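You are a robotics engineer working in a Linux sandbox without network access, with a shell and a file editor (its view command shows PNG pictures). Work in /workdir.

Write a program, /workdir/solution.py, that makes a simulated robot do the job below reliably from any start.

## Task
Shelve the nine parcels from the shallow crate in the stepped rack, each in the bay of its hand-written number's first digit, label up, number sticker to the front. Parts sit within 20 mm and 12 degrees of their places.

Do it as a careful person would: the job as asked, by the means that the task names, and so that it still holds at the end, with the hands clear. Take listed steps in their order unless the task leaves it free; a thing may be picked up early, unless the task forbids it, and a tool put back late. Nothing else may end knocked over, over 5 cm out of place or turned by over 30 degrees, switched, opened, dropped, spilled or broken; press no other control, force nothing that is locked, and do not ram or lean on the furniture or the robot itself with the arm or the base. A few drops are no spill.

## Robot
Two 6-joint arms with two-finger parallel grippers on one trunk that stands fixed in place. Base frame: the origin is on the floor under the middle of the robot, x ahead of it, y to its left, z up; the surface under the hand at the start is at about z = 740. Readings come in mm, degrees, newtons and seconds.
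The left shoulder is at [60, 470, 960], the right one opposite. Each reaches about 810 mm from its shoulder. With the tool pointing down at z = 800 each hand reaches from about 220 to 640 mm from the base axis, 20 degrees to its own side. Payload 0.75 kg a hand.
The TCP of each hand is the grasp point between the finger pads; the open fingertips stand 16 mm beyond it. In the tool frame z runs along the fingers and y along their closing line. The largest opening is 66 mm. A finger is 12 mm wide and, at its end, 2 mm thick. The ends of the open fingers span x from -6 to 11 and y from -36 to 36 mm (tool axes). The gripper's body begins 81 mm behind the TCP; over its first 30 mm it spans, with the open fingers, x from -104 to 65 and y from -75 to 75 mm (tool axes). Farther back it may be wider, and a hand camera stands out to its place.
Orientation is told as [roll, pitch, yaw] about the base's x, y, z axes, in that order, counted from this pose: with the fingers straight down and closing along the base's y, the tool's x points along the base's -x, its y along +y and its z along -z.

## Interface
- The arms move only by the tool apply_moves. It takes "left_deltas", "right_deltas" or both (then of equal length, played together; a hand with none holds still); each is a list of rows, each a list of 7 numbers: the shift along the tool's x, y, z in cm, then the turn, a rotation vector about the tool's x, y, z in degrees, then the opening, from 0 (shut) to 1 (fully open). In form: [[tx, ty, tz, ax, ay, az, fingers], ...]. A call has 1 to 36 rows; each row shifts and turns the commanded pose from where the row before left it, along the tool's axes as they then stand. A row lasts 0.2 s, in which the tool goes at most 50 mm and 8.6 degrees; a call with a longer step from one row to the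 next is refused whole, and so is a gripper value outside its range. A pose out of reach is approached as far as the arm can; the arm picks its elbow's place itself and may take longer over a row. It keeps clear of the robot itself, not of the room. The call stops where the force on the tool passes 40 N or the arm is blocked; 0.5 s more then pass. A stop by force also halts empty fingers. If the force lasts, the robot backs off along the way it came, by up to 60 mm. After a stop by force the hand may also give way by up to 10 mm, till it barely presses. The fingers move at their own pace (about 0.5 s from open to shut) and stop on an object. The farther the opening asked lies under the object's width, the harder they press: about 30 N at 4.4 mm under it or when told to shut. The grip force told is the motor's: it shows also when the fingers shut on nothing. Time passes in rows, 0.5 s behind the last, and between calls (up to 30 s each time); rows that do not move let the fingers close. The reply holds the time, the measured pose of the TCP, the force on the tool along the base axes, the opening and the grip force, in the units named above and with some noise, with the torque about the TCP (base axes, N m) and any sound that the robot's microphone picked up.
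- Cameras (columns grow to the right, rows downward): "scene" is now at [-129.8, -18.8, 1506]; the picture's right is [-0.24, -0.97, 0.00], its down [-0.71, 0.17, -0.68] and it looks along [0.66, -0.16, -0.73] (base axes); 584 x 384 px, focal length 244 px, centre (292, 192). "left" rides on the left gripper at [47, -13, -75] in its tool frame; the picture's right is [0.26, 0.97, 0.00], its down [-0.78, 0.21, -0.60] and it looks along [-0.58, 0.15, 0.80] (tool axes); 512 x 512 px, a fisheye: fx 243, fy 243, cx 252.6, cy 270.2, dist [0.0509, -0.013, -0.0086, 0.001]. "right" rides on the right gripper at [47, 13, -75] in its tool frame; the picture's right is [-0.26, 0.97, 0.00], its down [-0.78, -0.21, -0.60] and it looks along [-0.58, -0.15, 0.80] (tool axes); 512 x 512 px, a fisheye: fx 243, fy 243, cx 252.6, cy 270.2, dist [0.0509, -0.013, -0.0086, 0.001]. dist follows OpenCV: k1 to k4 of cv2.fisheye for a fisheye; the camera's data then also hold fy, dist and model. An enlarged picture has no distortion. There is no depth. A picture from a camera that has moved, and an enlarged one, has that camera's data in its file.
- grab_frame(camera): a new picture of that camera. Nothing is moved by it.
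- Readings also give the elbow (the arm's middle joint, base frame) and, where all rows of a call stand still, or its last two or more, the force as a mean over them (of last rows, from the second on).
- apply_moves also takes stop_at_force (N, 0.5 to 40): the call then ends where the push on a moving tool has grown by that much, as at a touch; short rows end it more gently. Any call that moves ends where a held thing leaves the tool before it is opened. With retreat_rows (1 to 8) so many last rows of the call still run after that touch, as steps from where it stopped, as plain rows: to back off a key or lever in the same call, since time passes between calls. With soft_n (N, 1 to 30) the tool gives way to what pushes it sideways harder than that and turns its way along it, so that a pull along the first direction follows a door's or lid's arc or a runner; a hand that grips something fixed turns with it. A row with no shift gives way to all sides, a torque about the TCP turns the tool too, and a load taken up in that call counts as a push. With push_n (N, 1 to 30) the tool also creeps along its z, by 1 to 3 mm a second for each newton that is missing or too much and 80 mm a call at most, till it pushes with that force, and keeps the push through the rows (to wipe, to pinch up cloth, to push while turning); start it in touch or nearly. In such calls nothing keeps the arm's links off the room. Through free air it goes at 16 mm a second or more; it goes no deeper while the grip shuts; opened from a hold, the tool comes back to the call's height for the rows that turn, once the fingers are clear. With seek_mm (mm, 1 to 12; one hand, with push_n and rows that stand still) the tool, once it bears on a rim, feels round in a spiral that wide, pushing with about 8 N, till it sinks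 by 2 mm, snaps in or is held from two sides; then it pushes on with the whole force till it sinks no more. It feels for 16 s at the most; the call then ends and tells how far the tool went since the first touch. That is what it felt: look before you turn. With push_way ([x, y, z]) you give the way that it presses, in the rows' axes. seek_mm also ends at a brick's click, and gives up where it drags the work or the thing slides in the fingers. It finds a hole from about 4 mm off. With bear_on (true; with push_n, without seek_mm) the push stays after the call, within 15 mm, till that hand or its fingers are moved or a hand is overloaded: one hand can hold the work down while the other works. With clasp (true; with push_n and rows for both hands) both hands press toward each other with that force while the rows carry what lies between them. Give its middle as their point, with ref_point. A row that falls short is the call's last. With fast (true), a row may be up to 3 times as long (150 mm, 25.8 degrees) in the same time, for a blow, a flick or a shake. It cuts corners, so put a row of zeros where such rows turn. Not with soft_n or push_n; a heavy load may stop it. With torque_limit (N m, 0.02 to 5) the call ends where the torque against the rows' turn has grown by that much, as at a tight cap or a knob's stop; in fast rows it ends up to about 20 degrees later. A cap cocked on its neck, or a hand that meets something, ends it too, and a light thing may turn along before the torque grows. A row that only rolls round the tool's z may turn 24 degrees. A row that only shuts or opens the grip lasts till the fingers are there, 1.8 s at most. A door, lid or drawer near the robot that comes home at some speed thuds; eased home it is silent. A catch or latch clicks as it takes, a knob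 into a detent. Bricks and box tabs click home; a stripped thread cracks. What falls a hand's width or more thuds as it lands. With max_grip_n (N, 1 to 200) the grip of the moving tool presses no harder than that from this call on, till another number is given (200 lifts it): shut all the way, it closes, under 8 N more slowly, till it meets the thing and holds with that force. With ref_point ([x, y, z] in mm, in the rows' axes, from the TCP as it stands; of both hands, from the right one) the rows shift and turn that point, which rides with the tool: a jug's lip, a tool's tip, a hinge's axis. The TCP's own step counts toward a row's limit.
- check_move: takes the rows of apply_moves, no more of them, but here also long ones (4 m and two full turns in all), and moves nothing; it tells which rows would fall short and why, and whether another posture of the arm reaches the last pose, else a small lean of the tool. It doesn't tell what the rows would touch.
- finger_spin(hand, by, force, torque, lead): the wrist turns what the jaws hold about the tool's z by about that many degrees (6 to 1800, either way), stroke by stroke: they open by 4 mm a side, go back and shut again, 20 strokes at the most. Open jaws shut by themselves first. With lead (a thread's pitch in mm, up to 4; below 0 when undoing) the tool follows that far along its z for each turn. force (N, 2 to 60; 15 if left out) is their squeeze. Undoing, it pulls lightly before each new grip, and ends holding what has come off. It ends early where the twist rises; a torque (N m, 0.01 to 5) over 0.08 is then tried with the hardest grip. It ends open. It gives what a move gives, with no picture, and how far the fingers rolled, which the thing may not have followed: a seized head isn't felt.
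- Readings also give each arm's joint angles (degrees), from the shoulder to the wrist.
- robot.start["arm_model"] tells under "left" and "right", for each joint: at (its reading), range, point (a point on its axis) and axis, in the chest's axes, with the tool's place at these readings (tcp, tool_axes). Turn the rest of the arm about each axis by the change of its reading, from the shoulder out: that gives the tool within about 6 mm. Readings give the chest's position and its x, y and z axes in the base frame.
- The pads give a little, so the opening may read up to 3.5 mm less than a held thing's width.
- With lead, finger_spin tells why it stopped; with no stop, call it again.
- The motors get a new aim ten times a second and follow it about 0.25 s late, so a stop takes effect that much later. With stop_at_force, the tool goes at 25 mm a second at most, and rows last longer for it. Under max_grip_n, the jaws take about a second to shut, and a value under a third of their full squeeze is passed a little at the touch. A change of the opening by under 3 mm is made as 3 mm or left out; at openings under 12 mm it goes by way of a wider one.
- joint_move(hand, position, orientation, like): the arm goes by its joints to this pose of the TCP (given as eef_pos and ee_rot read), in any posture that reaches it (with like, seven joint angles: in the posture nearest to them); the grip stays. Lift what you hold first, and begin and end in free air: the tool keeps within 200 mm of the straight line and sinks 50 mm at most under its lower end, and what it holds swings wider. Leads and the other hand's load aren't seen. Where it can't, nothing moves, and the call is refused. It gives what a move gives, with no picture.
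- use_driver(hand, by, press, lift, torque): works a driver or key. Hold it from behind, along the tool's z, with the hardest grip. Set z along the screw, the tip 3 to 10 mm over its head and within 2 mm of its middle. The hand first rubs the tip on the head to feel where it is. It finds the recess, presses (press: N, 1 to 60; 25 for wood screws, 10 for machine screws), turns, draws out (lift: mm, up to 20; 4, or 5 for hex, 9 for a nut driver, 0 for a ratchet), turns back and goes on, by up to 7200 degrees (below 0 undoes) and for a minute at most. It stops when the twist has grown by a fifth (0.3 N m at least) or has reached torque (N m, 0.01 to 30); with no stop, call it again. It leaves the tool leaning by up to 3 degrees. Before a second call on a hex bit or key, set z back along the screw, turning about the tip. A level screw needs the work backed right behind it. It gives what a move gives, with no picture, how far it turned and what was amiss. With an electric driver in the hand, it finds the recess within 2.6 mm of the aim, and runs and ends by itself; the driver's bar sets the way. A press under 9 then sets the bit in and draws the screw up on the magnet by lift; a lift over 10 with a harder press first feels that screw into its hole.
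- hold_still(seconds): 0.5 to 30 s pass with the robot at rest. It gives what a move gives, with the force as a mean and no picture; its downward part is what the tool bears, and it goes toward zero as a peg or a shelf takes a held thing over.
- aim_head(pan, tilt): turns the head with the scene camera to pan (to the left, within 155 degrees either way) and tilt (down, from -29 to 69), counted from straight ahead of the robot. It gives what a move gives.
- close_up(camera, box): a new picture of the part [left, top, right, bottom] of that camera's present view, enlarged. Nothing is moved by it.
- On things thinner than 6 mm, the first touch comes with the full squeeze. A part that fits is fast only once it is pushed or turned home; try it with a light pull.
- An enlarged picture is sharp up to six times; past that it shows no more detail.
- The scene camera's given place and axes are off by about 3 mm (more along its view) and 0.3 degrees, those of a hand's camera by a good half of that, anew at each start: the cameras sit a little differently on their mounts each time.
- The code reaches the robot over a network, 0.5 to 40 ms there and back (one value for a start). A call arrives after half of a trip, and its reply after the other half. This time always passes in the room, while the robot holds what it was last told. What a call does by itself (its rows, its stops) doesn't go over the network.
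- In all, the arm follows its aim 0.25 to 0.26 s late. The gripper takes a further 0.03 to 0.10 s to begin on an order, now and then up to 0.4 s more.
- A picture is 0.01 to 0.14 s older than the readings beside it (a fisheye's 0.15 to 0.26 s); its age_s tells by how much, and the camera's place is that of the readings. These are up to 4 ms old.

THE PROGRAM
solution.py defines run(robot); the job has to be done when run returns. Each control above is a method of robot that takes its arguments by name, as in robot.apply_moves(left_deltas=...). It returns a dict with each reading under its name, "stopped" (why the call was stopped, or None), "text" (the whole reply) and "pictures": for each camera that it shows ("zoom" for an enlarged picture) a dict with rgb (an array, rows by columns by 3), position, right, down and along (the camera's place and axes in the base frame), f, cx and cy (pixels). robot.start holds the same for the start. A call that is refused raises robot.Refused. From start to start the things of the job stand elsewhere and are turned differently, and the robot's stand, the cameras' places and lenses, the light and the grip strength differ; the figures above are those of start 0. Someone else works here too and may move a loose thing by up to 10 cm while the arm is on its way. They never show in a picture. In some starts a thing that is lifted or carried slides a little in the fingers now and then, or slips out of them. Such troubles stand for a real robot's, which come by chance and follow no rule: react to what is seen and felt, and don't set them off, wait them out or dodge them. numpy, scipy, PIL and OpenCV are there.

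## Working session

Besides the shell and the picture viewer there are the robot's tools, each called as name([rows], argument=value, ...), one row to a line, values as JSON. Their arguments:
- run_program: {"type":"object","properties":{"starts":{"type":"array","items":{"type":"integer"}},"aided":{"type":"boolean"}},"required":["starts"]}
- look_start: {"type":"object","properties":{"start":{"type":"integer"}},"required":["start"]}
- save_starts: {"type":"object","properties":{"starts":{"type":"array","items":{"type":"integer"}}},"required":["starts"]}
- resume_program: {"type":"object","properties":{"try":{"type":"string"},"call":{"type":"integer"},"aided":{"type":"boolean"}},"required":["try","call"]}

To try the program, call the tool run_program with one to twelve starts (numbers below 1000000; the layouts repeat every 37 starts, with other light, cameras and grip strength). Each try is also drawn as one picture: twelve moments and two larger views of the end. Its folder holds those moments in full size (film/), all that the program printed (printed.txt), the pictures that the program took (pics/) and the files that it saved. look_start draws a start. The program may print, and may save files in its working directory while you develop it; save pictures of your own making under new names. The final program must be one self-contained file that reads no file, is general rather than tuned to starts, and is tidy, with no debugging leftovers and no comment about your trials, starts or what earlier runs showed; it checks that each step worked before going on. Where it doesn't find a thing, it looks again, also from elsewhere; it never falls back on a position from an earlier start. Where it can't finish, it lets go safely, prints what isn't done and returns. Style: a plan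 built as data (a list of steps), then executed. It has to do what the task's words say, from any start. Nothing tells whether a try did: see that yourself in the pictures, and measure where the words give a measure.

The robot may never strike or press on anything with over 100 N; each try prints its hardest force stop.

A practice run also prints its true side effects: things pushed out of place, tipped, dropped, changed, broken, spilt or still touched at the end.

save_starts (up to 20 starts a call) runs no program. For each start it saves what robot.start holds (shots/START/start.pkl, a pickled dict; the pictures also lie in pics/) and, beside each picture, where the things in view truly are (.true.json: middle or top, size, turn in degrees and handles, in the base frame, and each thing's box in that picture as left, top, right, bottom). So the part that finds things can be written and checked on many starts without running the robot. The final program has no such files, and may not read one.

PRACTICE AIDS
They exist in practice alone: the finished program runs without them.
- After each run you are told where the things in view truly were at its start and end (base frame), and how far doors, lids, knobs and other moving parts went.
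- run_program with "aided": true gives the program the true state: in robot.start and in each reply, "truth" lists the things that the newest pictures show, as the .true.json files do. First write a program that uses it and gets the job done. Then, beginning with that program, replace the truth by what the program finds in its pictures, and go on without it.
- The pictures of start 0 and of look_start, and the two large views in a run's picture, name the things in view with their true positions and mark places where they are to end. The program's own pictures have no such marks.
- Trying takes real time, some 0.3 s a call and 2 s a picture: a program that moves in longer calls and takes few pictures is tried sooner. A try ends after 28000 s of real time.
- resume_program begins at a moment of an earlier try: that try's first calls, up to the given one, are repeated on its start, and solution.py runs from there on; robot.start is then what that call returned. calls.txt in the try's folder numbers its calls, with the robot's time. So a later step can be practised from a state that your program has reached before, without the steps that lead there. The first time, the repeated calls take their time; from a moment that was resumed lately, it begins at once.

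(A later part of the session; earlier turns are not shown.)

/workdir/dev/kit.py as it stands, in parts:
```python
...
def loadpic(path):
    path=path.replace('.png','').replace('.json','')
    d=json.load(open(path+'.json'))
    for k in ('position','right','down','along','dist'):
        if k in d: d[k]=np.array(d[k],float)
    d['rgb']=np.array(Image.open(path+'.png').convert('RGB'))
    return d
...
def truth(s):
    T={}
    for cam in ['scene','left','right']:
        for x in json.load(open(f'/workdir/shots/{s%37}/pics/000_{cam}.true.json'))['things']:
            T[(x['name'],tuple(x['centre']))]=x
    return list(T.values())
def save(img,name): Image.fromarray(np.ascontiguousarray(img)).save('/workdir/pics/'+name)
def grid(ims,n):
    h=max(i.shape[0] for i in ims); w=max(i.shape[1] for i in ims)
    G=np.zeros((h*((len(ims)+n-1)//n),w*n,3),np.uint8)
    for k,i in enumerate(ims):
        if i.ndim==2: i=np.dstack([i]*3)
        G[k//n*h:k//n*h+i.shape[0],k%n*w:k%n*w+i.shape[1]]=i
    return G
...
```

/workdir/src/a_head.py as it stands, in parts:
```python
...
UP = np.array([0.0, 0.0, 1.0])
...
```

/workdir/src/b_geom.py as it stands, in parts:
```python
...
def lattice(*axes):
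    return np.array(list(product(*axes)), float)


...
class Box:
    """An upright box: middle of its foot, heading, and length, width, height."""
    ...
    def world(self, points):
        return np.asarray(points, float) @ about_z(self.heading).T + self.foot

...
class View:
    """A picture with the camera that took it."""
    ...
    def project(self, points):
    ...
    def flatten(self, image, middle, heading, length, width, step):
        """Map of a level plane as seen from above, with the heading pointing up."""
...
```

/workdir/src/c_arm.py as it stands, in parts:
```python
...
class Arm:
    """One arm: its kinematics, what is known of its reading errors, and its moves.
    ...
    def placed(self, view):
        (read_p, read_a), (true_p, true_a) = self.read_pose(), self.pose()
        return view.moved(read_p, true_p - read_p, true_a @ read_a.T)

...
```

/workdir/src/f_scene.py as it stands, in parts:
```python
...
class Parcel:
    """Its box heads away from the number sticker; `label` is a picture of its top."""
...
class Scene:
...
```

```bash
cd /workdir; sed -n '/action=.pick/,$p' runs/015_start0/trace.txt | awk '/^[0-9]+ [0-9]/{printf "%s %s ", $1,$4; next} /miss/{sub(/ +miss/,""); print; next} /^--/{print substr($0,1,70)}' | cut -c1-100 | head -90
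```

```text
-- Step(action='pick', side='right', number=1, backwards=False, pitch=
29 18  [-0.  -4.4  3.8] [ 0.1 -0.6  0.6] [-1.1 -1.6  1.2 -0.4  1.1  0. ]
30 22  [ 3.2  1.  -2.5] [-0.1  0.2  0.1] [-0.5  0.6 -0.5 -1.8  0.4 -0. ]
32 6  [ 0.3  0.4 -3.1] [-0.3  0.2 -0.1] [ 0.3 -1.4  0.1 -0.8 -1.  -0. ]
33 6  [-1.  -0.4 -1.9] [ 0.  -0.2  0.3] [-2.5 -1.3  0.3 -1.8 -0.7 -0. ]
34 7  [-0.1  1.5  2.9] [ 0.2 -0.3 -0.1] [ 3.6  1.1 -0.1 -0.4 -0.5 -0. ]
35 6  [2.  0.3 5.9] [ 0.7 -0.1 -0.1] [-2.1  0.7  0.8  0.9 -1.1  0. ]
36 6  [ 0.8 -2.  -0.8] [-0.2  0.1 -0.1] [ 1.   0.8 -0.1 -1.2 -0.5 -0. ]
37 6 39 13  [-1.   1.   2.5] [ 0.3 -0.2 -0.3] [ 3.4 -1.1 -1.3  0.4  1.   0. ]
-- Step(action='shelve', side='right', number=1, backwards=False, pitc
41 18  [ 6.1 -3.7  3.2] [ 0.8 -0.6  0.4] [-1.1  1.   1.3 -1.7 -1.1 -0. ]
43 6  [-1.4  3.2  1.1] [ 0.3 -0.1 -0.2] [ 1.9  1.   0.3 -0.9  1.  -0. ]
44 6  [-1.4  2.3  1.9] [ 0.3 -0.4  0.1] [-0.7  1.1  1.5 -1.9 -1.  -0. ]
45 6  [ 0.5  1.1 -0.3] [ 0.3  0.  -0. ] [1.3 0.7 0.1 1.6 0.4 0. ]
46 7  [-1.5 -1.7 -1. ] [0.  0.5 0.2] [ 0.8  0.7 -0.2  1.2  0.5  0. ]
47 6  [ 1.  -0.2 -0.3] [0.1 0.  0.1] [ 0.8  0.7 -0.2  0.4 -0.2  0. ]
48 6  [-1.3 -0.6  0.5] [-0.  -0.3  0.3] [ 0.8  1.8  0.5  0.1 -0.6  0. ]
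49 3 50 11  [-1.6 -0.1 -1.1] [-0.3  0.3  0.1] [ 0.5 -1.8 -1.2  1.1  1.2  0. ]
-- Step(action='pick', side='right', number=2, backwards=False, pitch=
52 33  [-0.6  1.2 -1.3] [-0.1  0.2 -0.3] [-0.2  0.5 -1.2 -1.4  1.2 -0. ]
54 6  [-1.1  0.8 -0.4] [-0.1  0.1  0.1] [-0.2  0.8  0.9 -0.6 -1.   0. ]
55 6  [ 0.5  0.1 -1.1] [-0.2 -0.3  0.2] [-0.2  0.4  0.6 -1.  -1.1 -0. ]
56 8  [ 0.1 -1.   0. ] [-0.2 -0.   0.1] [ 0.6  1.   1.4  1.4 -1.  -0. ]
57 6  [ 0.1 -2.6  3.1] [ 0.5 -0.1 -0. ] [ 0.9  0.6  0.3 -1.  -0.   0. ]
58 6  [-0.4  2.3 -2.6] [-0.   0.2 -0. ] [-2.4  0.5 -0.3 -0.2  0.6  0. ]
59 6 61 12  [-0.4  0.3 -0.7] [0.  0.1 0.2] [ 0.3 -1.6 -1.6  0.1  1.   0. ]
-- Step(action='shelve', side='right', number=2, backwards=False, pitc
63 33  [-1.  -0.2  1.5] [ 0.3 -0.3  0.2] [-0.4  1.2  1.5 -1.4 -1.1 -0. ]
65 6  [ 1.2 -0.6  1.1] [ 0.2 -0.2 -0.5] [-0.7  0.9  0.6  0.6 -0.2  0. ]
66 6  [1.1 1.3 0.1] [ 0.2 -0.4 -0.1] [ 1.1  1.3  1.2 -0.9 -1.  -0. ]
67 7  [0.7 0.9 2.7] [ 0.1 -0.4 -0. ] [-1.1  1.4  1.5 -0.2 -1.  -0. ]
68 6  [2.  1.  2.4] [ 0.4 -0.5  0.2] [ 0.7  1.1  1.2  0.8 -1.1  0. ]
69 6  [1.4 0.6 1.2] [ 0.3 -0.2  0.2] [-0.8  1.3  1.2  0.3 -1.  -0. ]
70 3 71 11  [ 1.2  0.1 -1.5] [-0.3  0.3 -0.3] [ 1.8 -1.8 -1.5 -0.8  1.2 -0. ]
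-- Step(action='pick', side='right', number=5, backwards=True, pitch=2
73 21  [ 0.9 -5.5 -4.1] [-0.4  0.8 -0.1] [ 0.   1.2  0.8 -1.  -1.  -0. ]
75 6  [-0.1  2.3  3.4] [ 0.4 -0.5  0.1] [ 2.7  0.6  1.3 -1.2 -0.7 -0. ]
76 6  [-0.2  1.3  1.9] [ 0.2 -0.4 -0.3] [ 0.1  0.9  0.4 -1.4  0.8 -0. ]
77 6  [0.9 1.6 2.7] [ 0.5 -0.1  0.2] [-1.4  0.7  1.1  1.6 -1.3  0. ]
78 6  [-0.3 -2.5 -0.2] [-0.4 -0.1 -0.2] [ 1.1  0.4 -1.  -1.   1.1 -0. ]
79 6  [-1.4 -1.1 -7.6] [-0.3  0.4  0.2] [-1.1 -1.5 -1.4  1.3  0.9  0. ]
80 6  [-0.  -1.2  1.7] [-0.2 -0.  -0. ] [-1.  -1.6 -0.9 -1.  -0.9 -0. ]
81 8  [-0.7  1.7  1.8] [-0.   0.2 -0.2] [ 0.6  0.8  1.1 -1.4 -0.9 -0. ]
82 6  [-0.6  1.4  1.7] [ 0.4 -0.1 -0.1] [-1.4  1.   1.4 -1.2 -0.9 -0. ]
83 6  [2.2 0.9 4. ] [ 0.5 -0.3  0. ] [-2.6  0.8 -0.7 -1.  -1.1 -0. ]
84 6  [ 0.5 -1.   0.9] [-0.  -0.1  0.2] [2.2 0.5 0.3 1.2 1.1 0. ]
85 6 87 12  [ 2.6  4.2 10.6] [ 0.7 -0.6  0.2] [ 1.1 -1.3 -1.2  1.2  1.2  0. ]
-- Step(action='relay', side='right', number=5, backwards=False, pitch
89 19  [ 1.6 -0.2 -1.4] [-0.2 -1.1  0.1] [ 0.5 -1.4  1.   0.6  1.1  0. ]
91 6  [-0.7  1.   3.6] [ 0.3 -0.1 -0. ] [-3.3  1.   1.5  1.8 -1.   0. ]
92 6  [-1.1  0.3  1.5] [ 0.5  0.4 -0.1] [-1.7  1.   1.2  0.4 -1.2 -0. ]
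93 6  [0.1 0.5 2.7] [ 0.3  0.2 -0. ] [ 0.2  1.2  1.1 -1.8 -0.8 -0. ]
94 6  [0.1 0.6 1.8] [0.1 0.2 0. ] [-1.2  1.   0.7 -1.4 -0.9 -0. ]
95 6  [0.9 1.7 3. ] [ 0.4 -0.1 -0.2] [-0.4  1.   1.3 -2.  -1.1 -0. ]
96 6  [0.1 1.1 0.1] [ 0.6 -0.1  0.1] [ 3.1  1.1  1.9 -3.4 -0.8 -0. ]
97 3 98 11  [-0.4  0.2 -0.5] [-0.3 -0.1  0.3] [ 1.4 -1.5 -1.   1.6 -0.3 -0. ]
-- Step(action='pick', side='right', number=5, backwards=False, pitch=
100 32  [-0.8  3.7 -1.9] [-0.3 -0.1 -0.3] [ 0.5 -1.2  1.2 -1.4 -0.7 -0. ]
102 6  [-0.1 -0.6  3.7] [ 0.6 -0.1 -0.1] [-1.9  0.8 -0.3  0.9 -0.9  0. ]
103 6  [-0.3 -1.4  1.7] [ 0.3 -0.1 -0.1] [-1.9  0.8  1.4  0.  -1.1 -0. ]
104 6  [-0.4 -2.3  1.9] [ 0.3 -0.1 -0.1] [-3.   0.9  1.2  0.4 -1.2 -0. ]
105 6  [-0.5  0.1  0.9] [-0.3  0.4  0.4] [-0.7  0.3  0.9  0.7 -0.9 -0. ]
106 7  [-0.7 -0.  -0.8] [-0.2 -0.  -0.1] [ 1.2  1.   1.3 -0.9 -1.1 -0. ]
107 6  [-1.  -2.4  3.1] [ 0.3 -0.1 -0.1] [ 2.2  0.9  1.2  0.2 -1.1  0. ]
108 6  [ 0.5 -0.   2.5] [ 0.4 -0.1 -0. ] [ 0.2  0.8  1.4  0.4 -1.   0. ]
109 6  [ 0.5 -0.4  2.2] [ 0.2 -0.1 -0. ] [-0.3  0.9 -1.1  0.4  0.1  0. ]
110 6 112 7  [-0.6 -2.2 -0.2] [ 0.3  0.1 -0. ] [-0.8 -1.1 -1.2  1.5  1.1  0. ]
-- Step(action='shelve', side='right', number=5, backwards=False, pitc
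114 33  [0.3 4.7 0.7] [ 1.  -0.1  0.5] [ 0.2  1.3  1.5  0.6 -0.9  0. ]
116 6  [ 1.8 -2.4  0.9] [-0.1 -0.4 -0. ] [-0.2  1.2  1.5 -1.3 -1.  -0. ]
117 6  [ 2.2 -2.6  1.5] [-0.3 -0.6 -0.6] [ 0.2  1.3  1.5 -1.1 -0.8 -0. ]
118 6  [ 2.9 -1.1  3.5] [-0.4 -0.4  0.4] [ 0.7  1.3  1.5  1.3 -0.5  0. ]
119 7  [ 2.1 -0.5  2.3] [-0.  -0.3  0.3] [-1.2  1.5  1.2 -0.6 -1.1 -0. ]
120 6  [ 3.  -1.2  1.9] [-0.3 -0.7 -0.1] [ 0.3  2.2  1.7 -1.9 -0.9  0. ]
121 6  [ 3.1 -2.7  6.6] [-0.6 -1.3 -0.1] [ 1.2  4.1  3.8  0.1 -2.3  0. ]
122 6  [ 4.5 -3.4  6.7] [-0.6 -1.5 -0.1] [ 1.4  4.8  1.5 -2.9 -2.6 -0. ]
123 3 124 11  [ 1.3 -1.   0.2] [-0.1  0.2  0.1] [-0.1 -1.8 -1.5 -0.5  1.1  0. ]
-- Step(action='pick', side='right', number=8, backwards=False, pitch=
126 21  [-2.  -1.   1.9] [ 0.1 -0.2 -0.2] [-1.9  1.3 -0.6 -0.4 -1.   0. ]
128 9  [3.4 2.7 5.4] [ 0.5 -0.6 -0.2] [ 0.3  0.8  1.1  1.1 -1.   0. ]
129 6  [1.4 2.2 1.5] [0.2 0.  0.4] [-1.1  0.7  0.6 -0.9 -0.1 -0. ]
130 6  [-0.5  0.4 -0.4] [ 0.4 -0.1  0.3] [-0.3  0.8  1.2  0.6 -1.2  0. ]
131 7  [ 0.3 -2.   1.7] [-0.3 -0.  -0.2] [ 1.8  0.9  0.8 -0.5 -1.1 -0. ]
132 6  [1.6 0.3 1.2] [ 0.2 -0.3 -0.1] [ 1.4  0.9  1.2  1.1 -1.   0. ]
133 6  [1.9 0.3 2.1] [ 0.2 -0.2 -0.1] [ 2.7  0.9  1.2  1.1 -1.1  0. ]
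134 6  [ 1.3 -0.   1.4] [ 0.2 -0.3 -0.1] [-0.3  0.8  1.   1.1 -1.   0. ]
135 6 137 16  [-0.8  0.6  1.1] [ 0.2  0.1 -0.2] [ 1.4 -1.4 -1.3 -1.   1.  -0. ]
-- Step(action='shelve', side='right', number=8, backwards=False, pitc
139 16  [ 2.7 -0.7 -0.1] [ 0.3 -0.1  0.2] [-1.3  0.9 -0.8  0.6 -1.1  0. ]
141 6  [-0.4  0.8  1.2] [-0.1 -0.2  0.2] [ 1.5  0.8  1.7 -0.9 -0.9  0. ]
```

View /workdir/runs/015_start0/film.png

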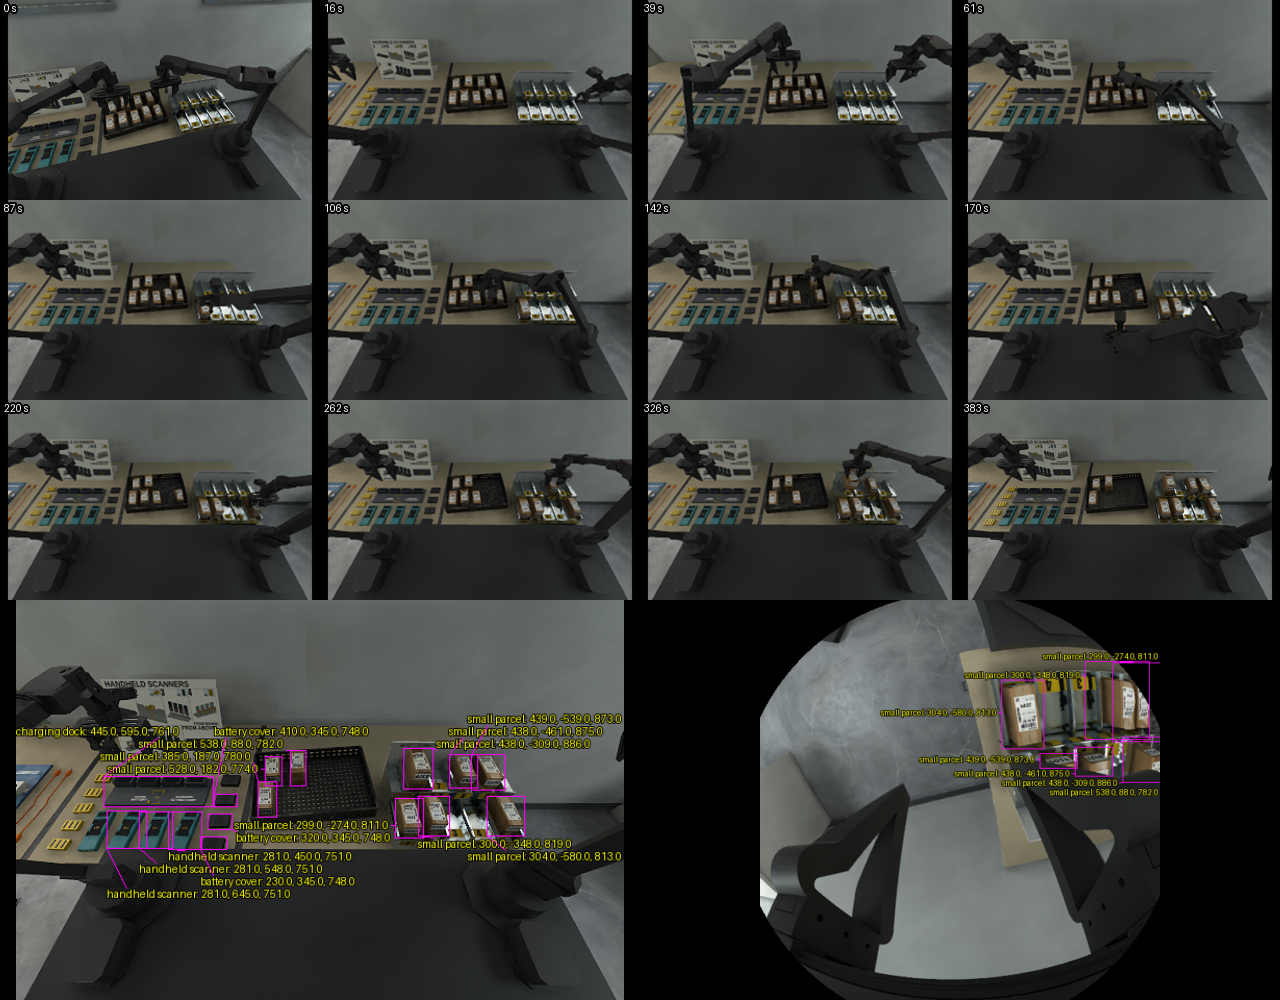

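```bash
cd /workdir; cat > dev/logkit.py <<'EOF'
import sys,pickle,time,glob; sys.path.insert(0,'/workdir/dev')
from kit import save,grid,plot,truth
exec(''.join(open(f).read() for f in sorted(glob.glob('/workdir/src/[a-y]_*.py'))))
np.set_printoptions(suppress=True,linewidth=200,precision=2)
NUM={61:1,77:2,57:3,69:4,65:5,81:6,73:7,59:8,55:9}
def tbox(t): return Box(np.array([*t['centre'][:2],t['centre'][2]-t['size'][2]/2],float),t['yaw']+90,np.array(t['size'],float)[[1,0,2]])
def tscene(T):
    sc=Scene()
    for t in T:
        if 'rack' in t['name']: sc.rack=tbox(t); sc.rack.foot[2]=740
        if 'crate' in t['name']: sc.crate=tbox(t)
        if t['name']=='small parcel':
            b=tbox(t); b.foot[2]=t['foot_top_z'][0]; sc.parcels[NUM[int(t['size'][2])]]=Parcel(b)
    return sc
class L: pass
def load(run):
    LOG,model=pickle.load(open(glob.glob(f'/workdir/runs/{run}*/log.pkl')[0],'rb'))
    for e in LOG:
        link=L(); link.state=dict(e['state'],arm_model=model); e['arms']={s:Arm(link,s) for s in('left','right')}
        for s,a in e['arms'].items(): a.errors,a.covariance=e['errors'][s]
        e['view']=View(e['pic'])
        if 'side' in e: e['arm']=e['arms'][e['side']]; e['view']=e['arm'].placed(e['view'])
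    return LOG
def draw(img,view,box,col=(0,255,0),top_only=False):
    C=box.world(lattice((-.5,.5),(-.5,.5),(0,1))*box.size)
    for i in range(8):
        for b in (1,2,4):
            if i&b==0 and (not top_only or (i&1 and b!=1)):
                P=view.project(np.linspace(C[i],C[i|b],10)); cv2.polylines(img,[np.round((P-.5)*16).astype(np.int32)],False,col,1,cv2.LINE_AA,4)
    return img
EOF
cat > dev/t1.py <<'EOF'
from logkit import *
G=load('015'); print([(i,e['tag'],e.get('n'),e['view'].rgb.shape[:2]) for i,e in enumerate(G)])
ims=[cv2.resize(e['view'].rgb[::-1,::-1],None,fx=.62,fy=.62,interpolation=cv2.INTER_AREA) for e in G if e['tag'] in('hover','gripped','held','after')][:20]
save(grid(ims,5),'a.png')
EOF
cd dev; python t1.py
```

```text
[(0, 'scene', None, (384, 584)), (1, 'zrack', None, (384, 584)), (2, 'zcrate', None, (384, 584)), (3, 'zcrate', None, (384, 584)), (4, 'over', None, (512, 512)), (5, 'over', None, (512, 512)), (6, 'over', None, (512, 512)), (7, 'over', None, (512, 512)), (8, 'over', None, (512, 512)), (9, 'over', None, (512, 512)), (10, 'hover', 1, (512, 512)), (11, 'gripped', 1, (512, 512)), (12, 'held', 1, (512, 512)), (13, 'held', 1, (512, 512)), (14, 'after', 1, (512, 512)), (15, 'hover', 2, (512, 512)), (16, 'gripped', 2, (512, 512)), (17, 'held', 2, (512, 512)), (18, 'held', 2, (512, 512)), (19, 'after', 2, (512, 512)), (20, 'hover', 5, (512, 512)), (21, 'gripped', 5, (512, 512)), (22, 'held', 5, (512, 512)), (23, 'held', 5, (512, 512)), (24, 'after', 5, (512, 512)), (25, 'hover', 5, (512, 512)), (26, 'gripped', 5, (512, 512)), (27, 'held', 5, (512, 512)), (28, 'held', 5, (512, 512)), (29, 'after', 5, (512, 512)), (30, 'hover', 8, (512, 512)), (31, 'gripped', 8, (512, 512)), (32, 'held', 8, (512, 512)), (33, 'held', 8, (512, 512)), (34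, 'after', 8, (512, 512)), (35, 'hover', 6, (512, 512)), (36, 'gripped', 6, (512, 512)), (37, 'held', 6, (512, 512)), (38, 'held', 6, (512, 512)), (39, 'after', 6, (512, 512)), (40, 'hover', 6, (512, 512)), (41, 'gripped', 6, (512, 512)), (42, 'held', 6, (512, 512)), (43, 'held', 6, (512, 512)), (44, 'after', 6, (512, 512)), (45, 'hover', 9, (512, 512)), (46, 'gripped', 9, (512, 512)), (47, 'held', 9, (512, 512)), (48, 'held', 9, (512, 512)), (49, 'after', 9, (512, 512)), (50, 'zrack', None, (384, 584))]
```

View /workdir/pics/a.png

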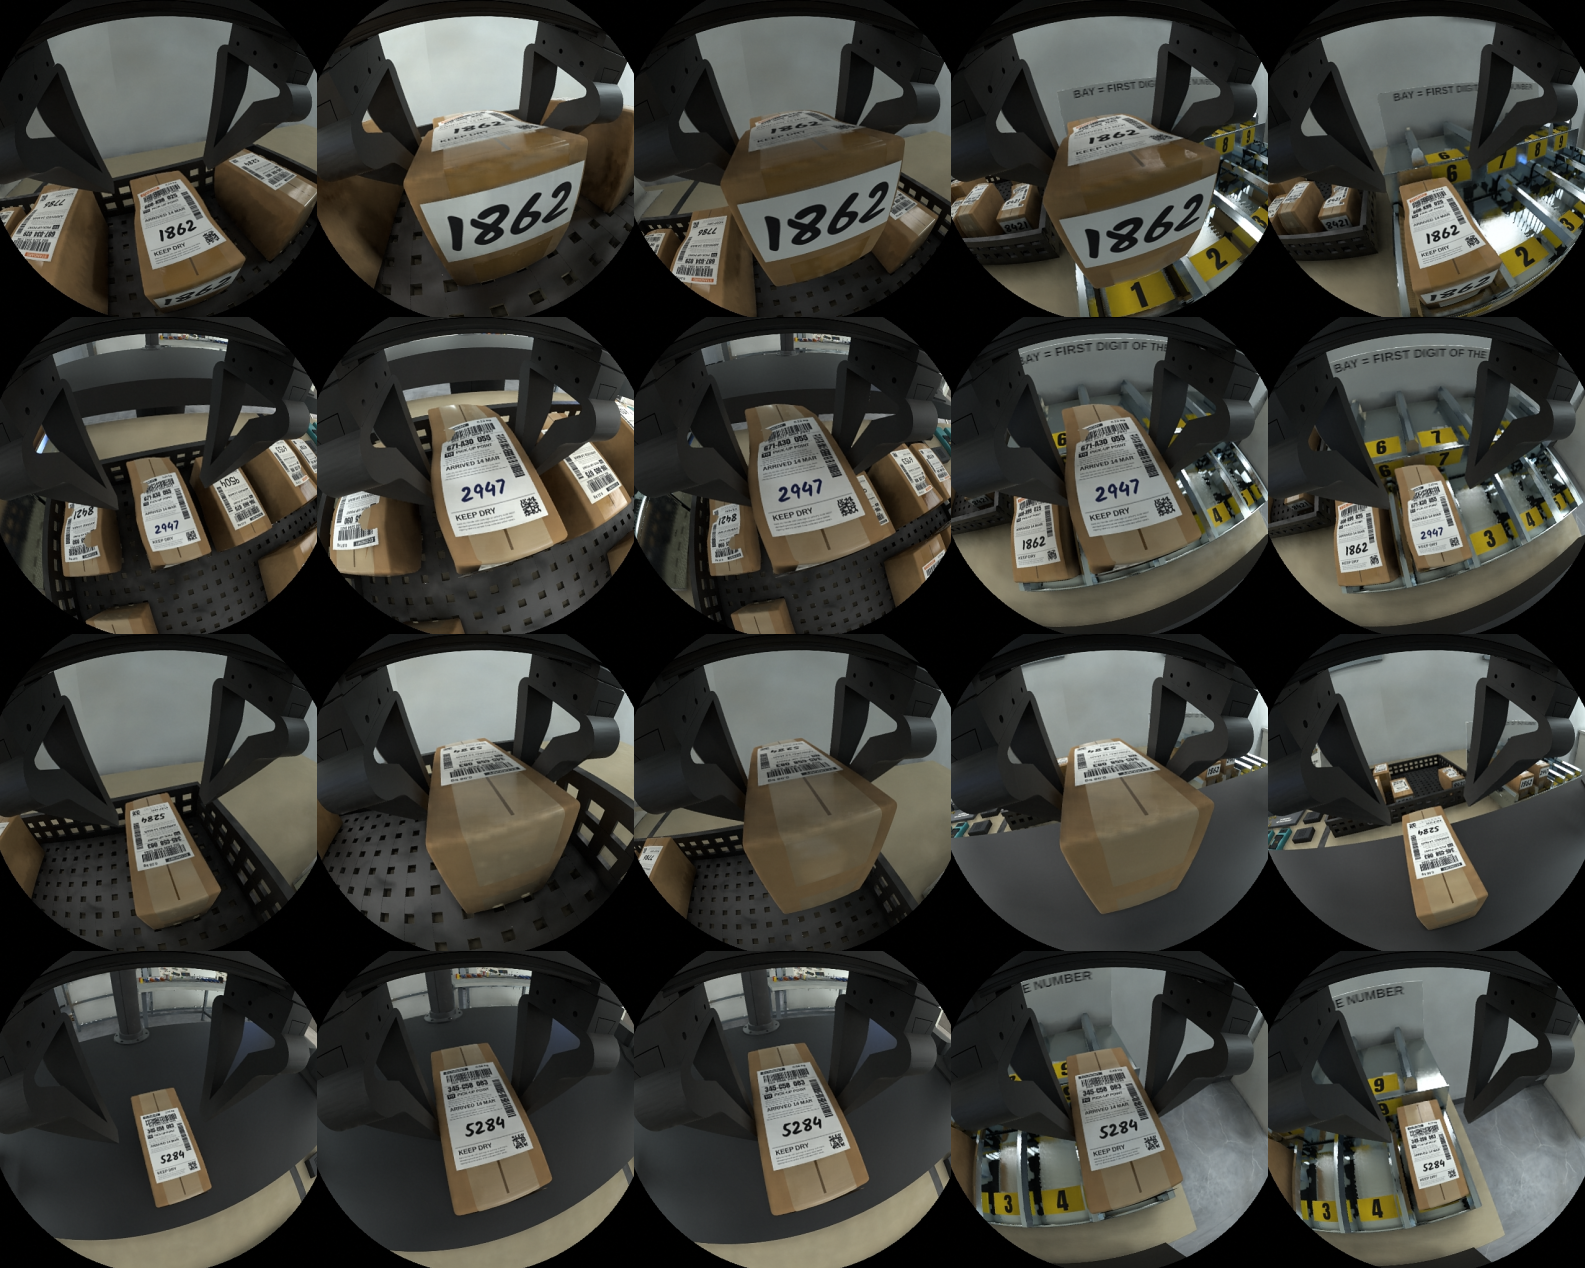

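```bash
cd /workdir/dev; cat > t1.py <<'EOF'
from logkit import *
G=load('015'); sc=tscene(truth(0))
ims=[e['view'].rgb for e in G[:4]]+[G[50]['view'].rgb]
a=grid(ims[:3]+ims[3:],3)
ims=[]
for e in G[4:10]:
    im=e['view'].rgb.copy()
    for p in sc.parcels.values(): draw(im,e['view'],p.box,top_only=True)
    ims.append(im[::-1,::-1][170:])
b=grid(ims,3)
save(grid([a,b],1)[:a.shape[0]+b.shape[0]],'a.png')
EOF
python t1.py
```

```text
(no output)
```

View /workdir/pics/a.png

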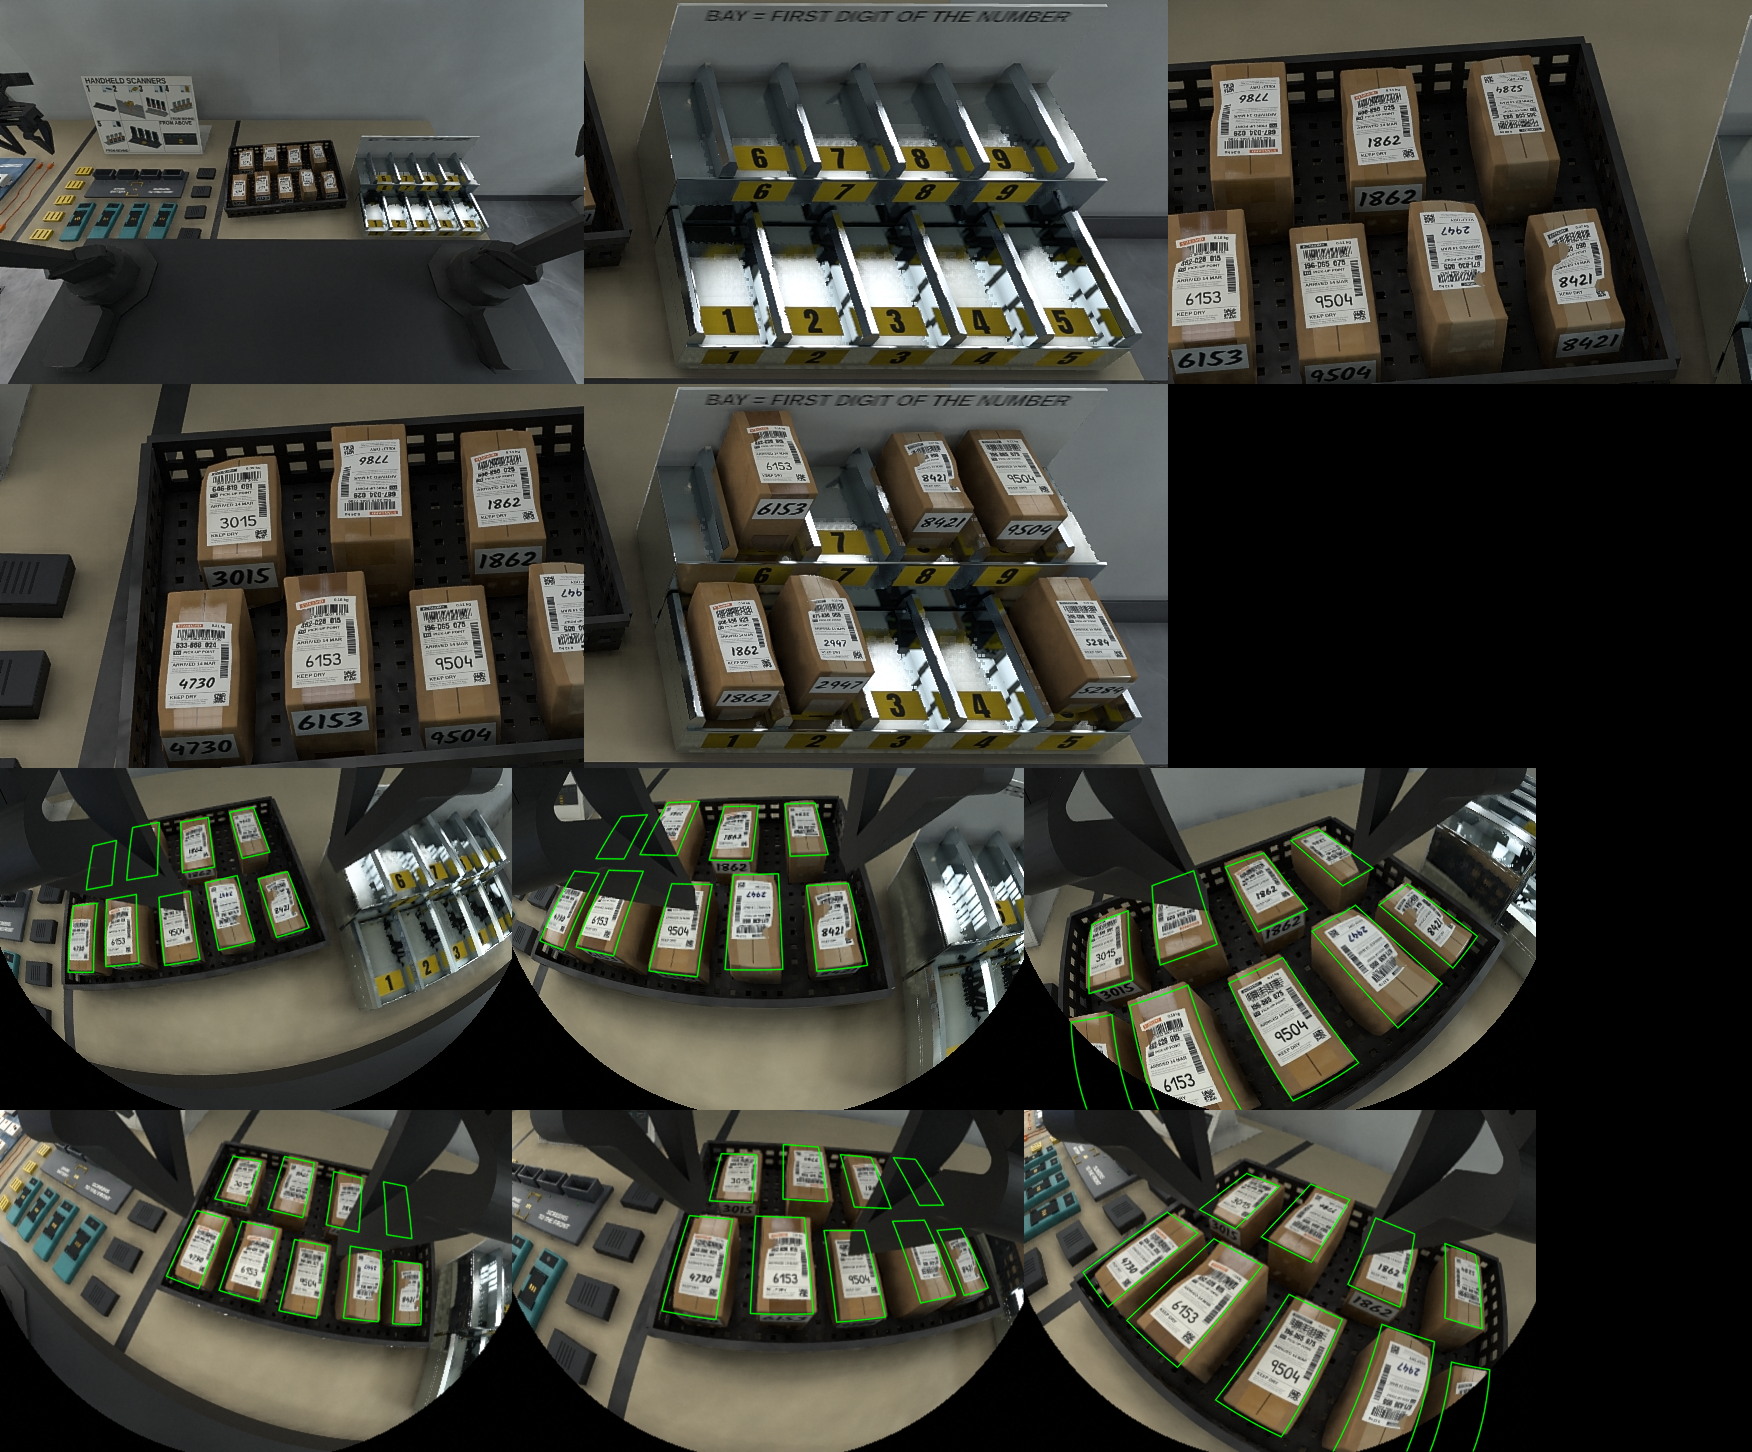

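```bash
cd /workdir/dev; python - <<'EOF'
from logkit import *
from kit import loadpic
ims=[]
for s in [3,5,18,23,29,41,1000,0]:
    f=sorted(glob.glob(f'../runs/007_start{s}/pics/*_zoom.png')); v=View(loadpic(f[0])); sc=tscene(truth(s))
    ims.append(v.flatten(v.rgb,sc.crate.foot+UP*72,0,400,520,1.25))
    print(s,v.focal,v.position)
B=[np.dstack([i[...,2]]*3) for i in ims]
save(grid(ims+B,4),'a.png')
EOF
```

```text
3 [1003.9 1003.9] [-136.7   31.5 1502.1]
5 [942.5 942.5] [-134.2   25.4 1502.2]
18 [1077.5 1077.5] [-134.9   26.6 1502.1]
23 [1035.8 1035.8] [-134.7   26.3 1502. ]
29 [969.7 969.7] [-137.    32.2 1502.2]
41 [998. 998.] [-130.1    2.5 1502.1]
1000 [984. 984.] [-130.2    7.8 1502.3]
0 [990. 990.] [-130.2    4.2 1502.1]
```

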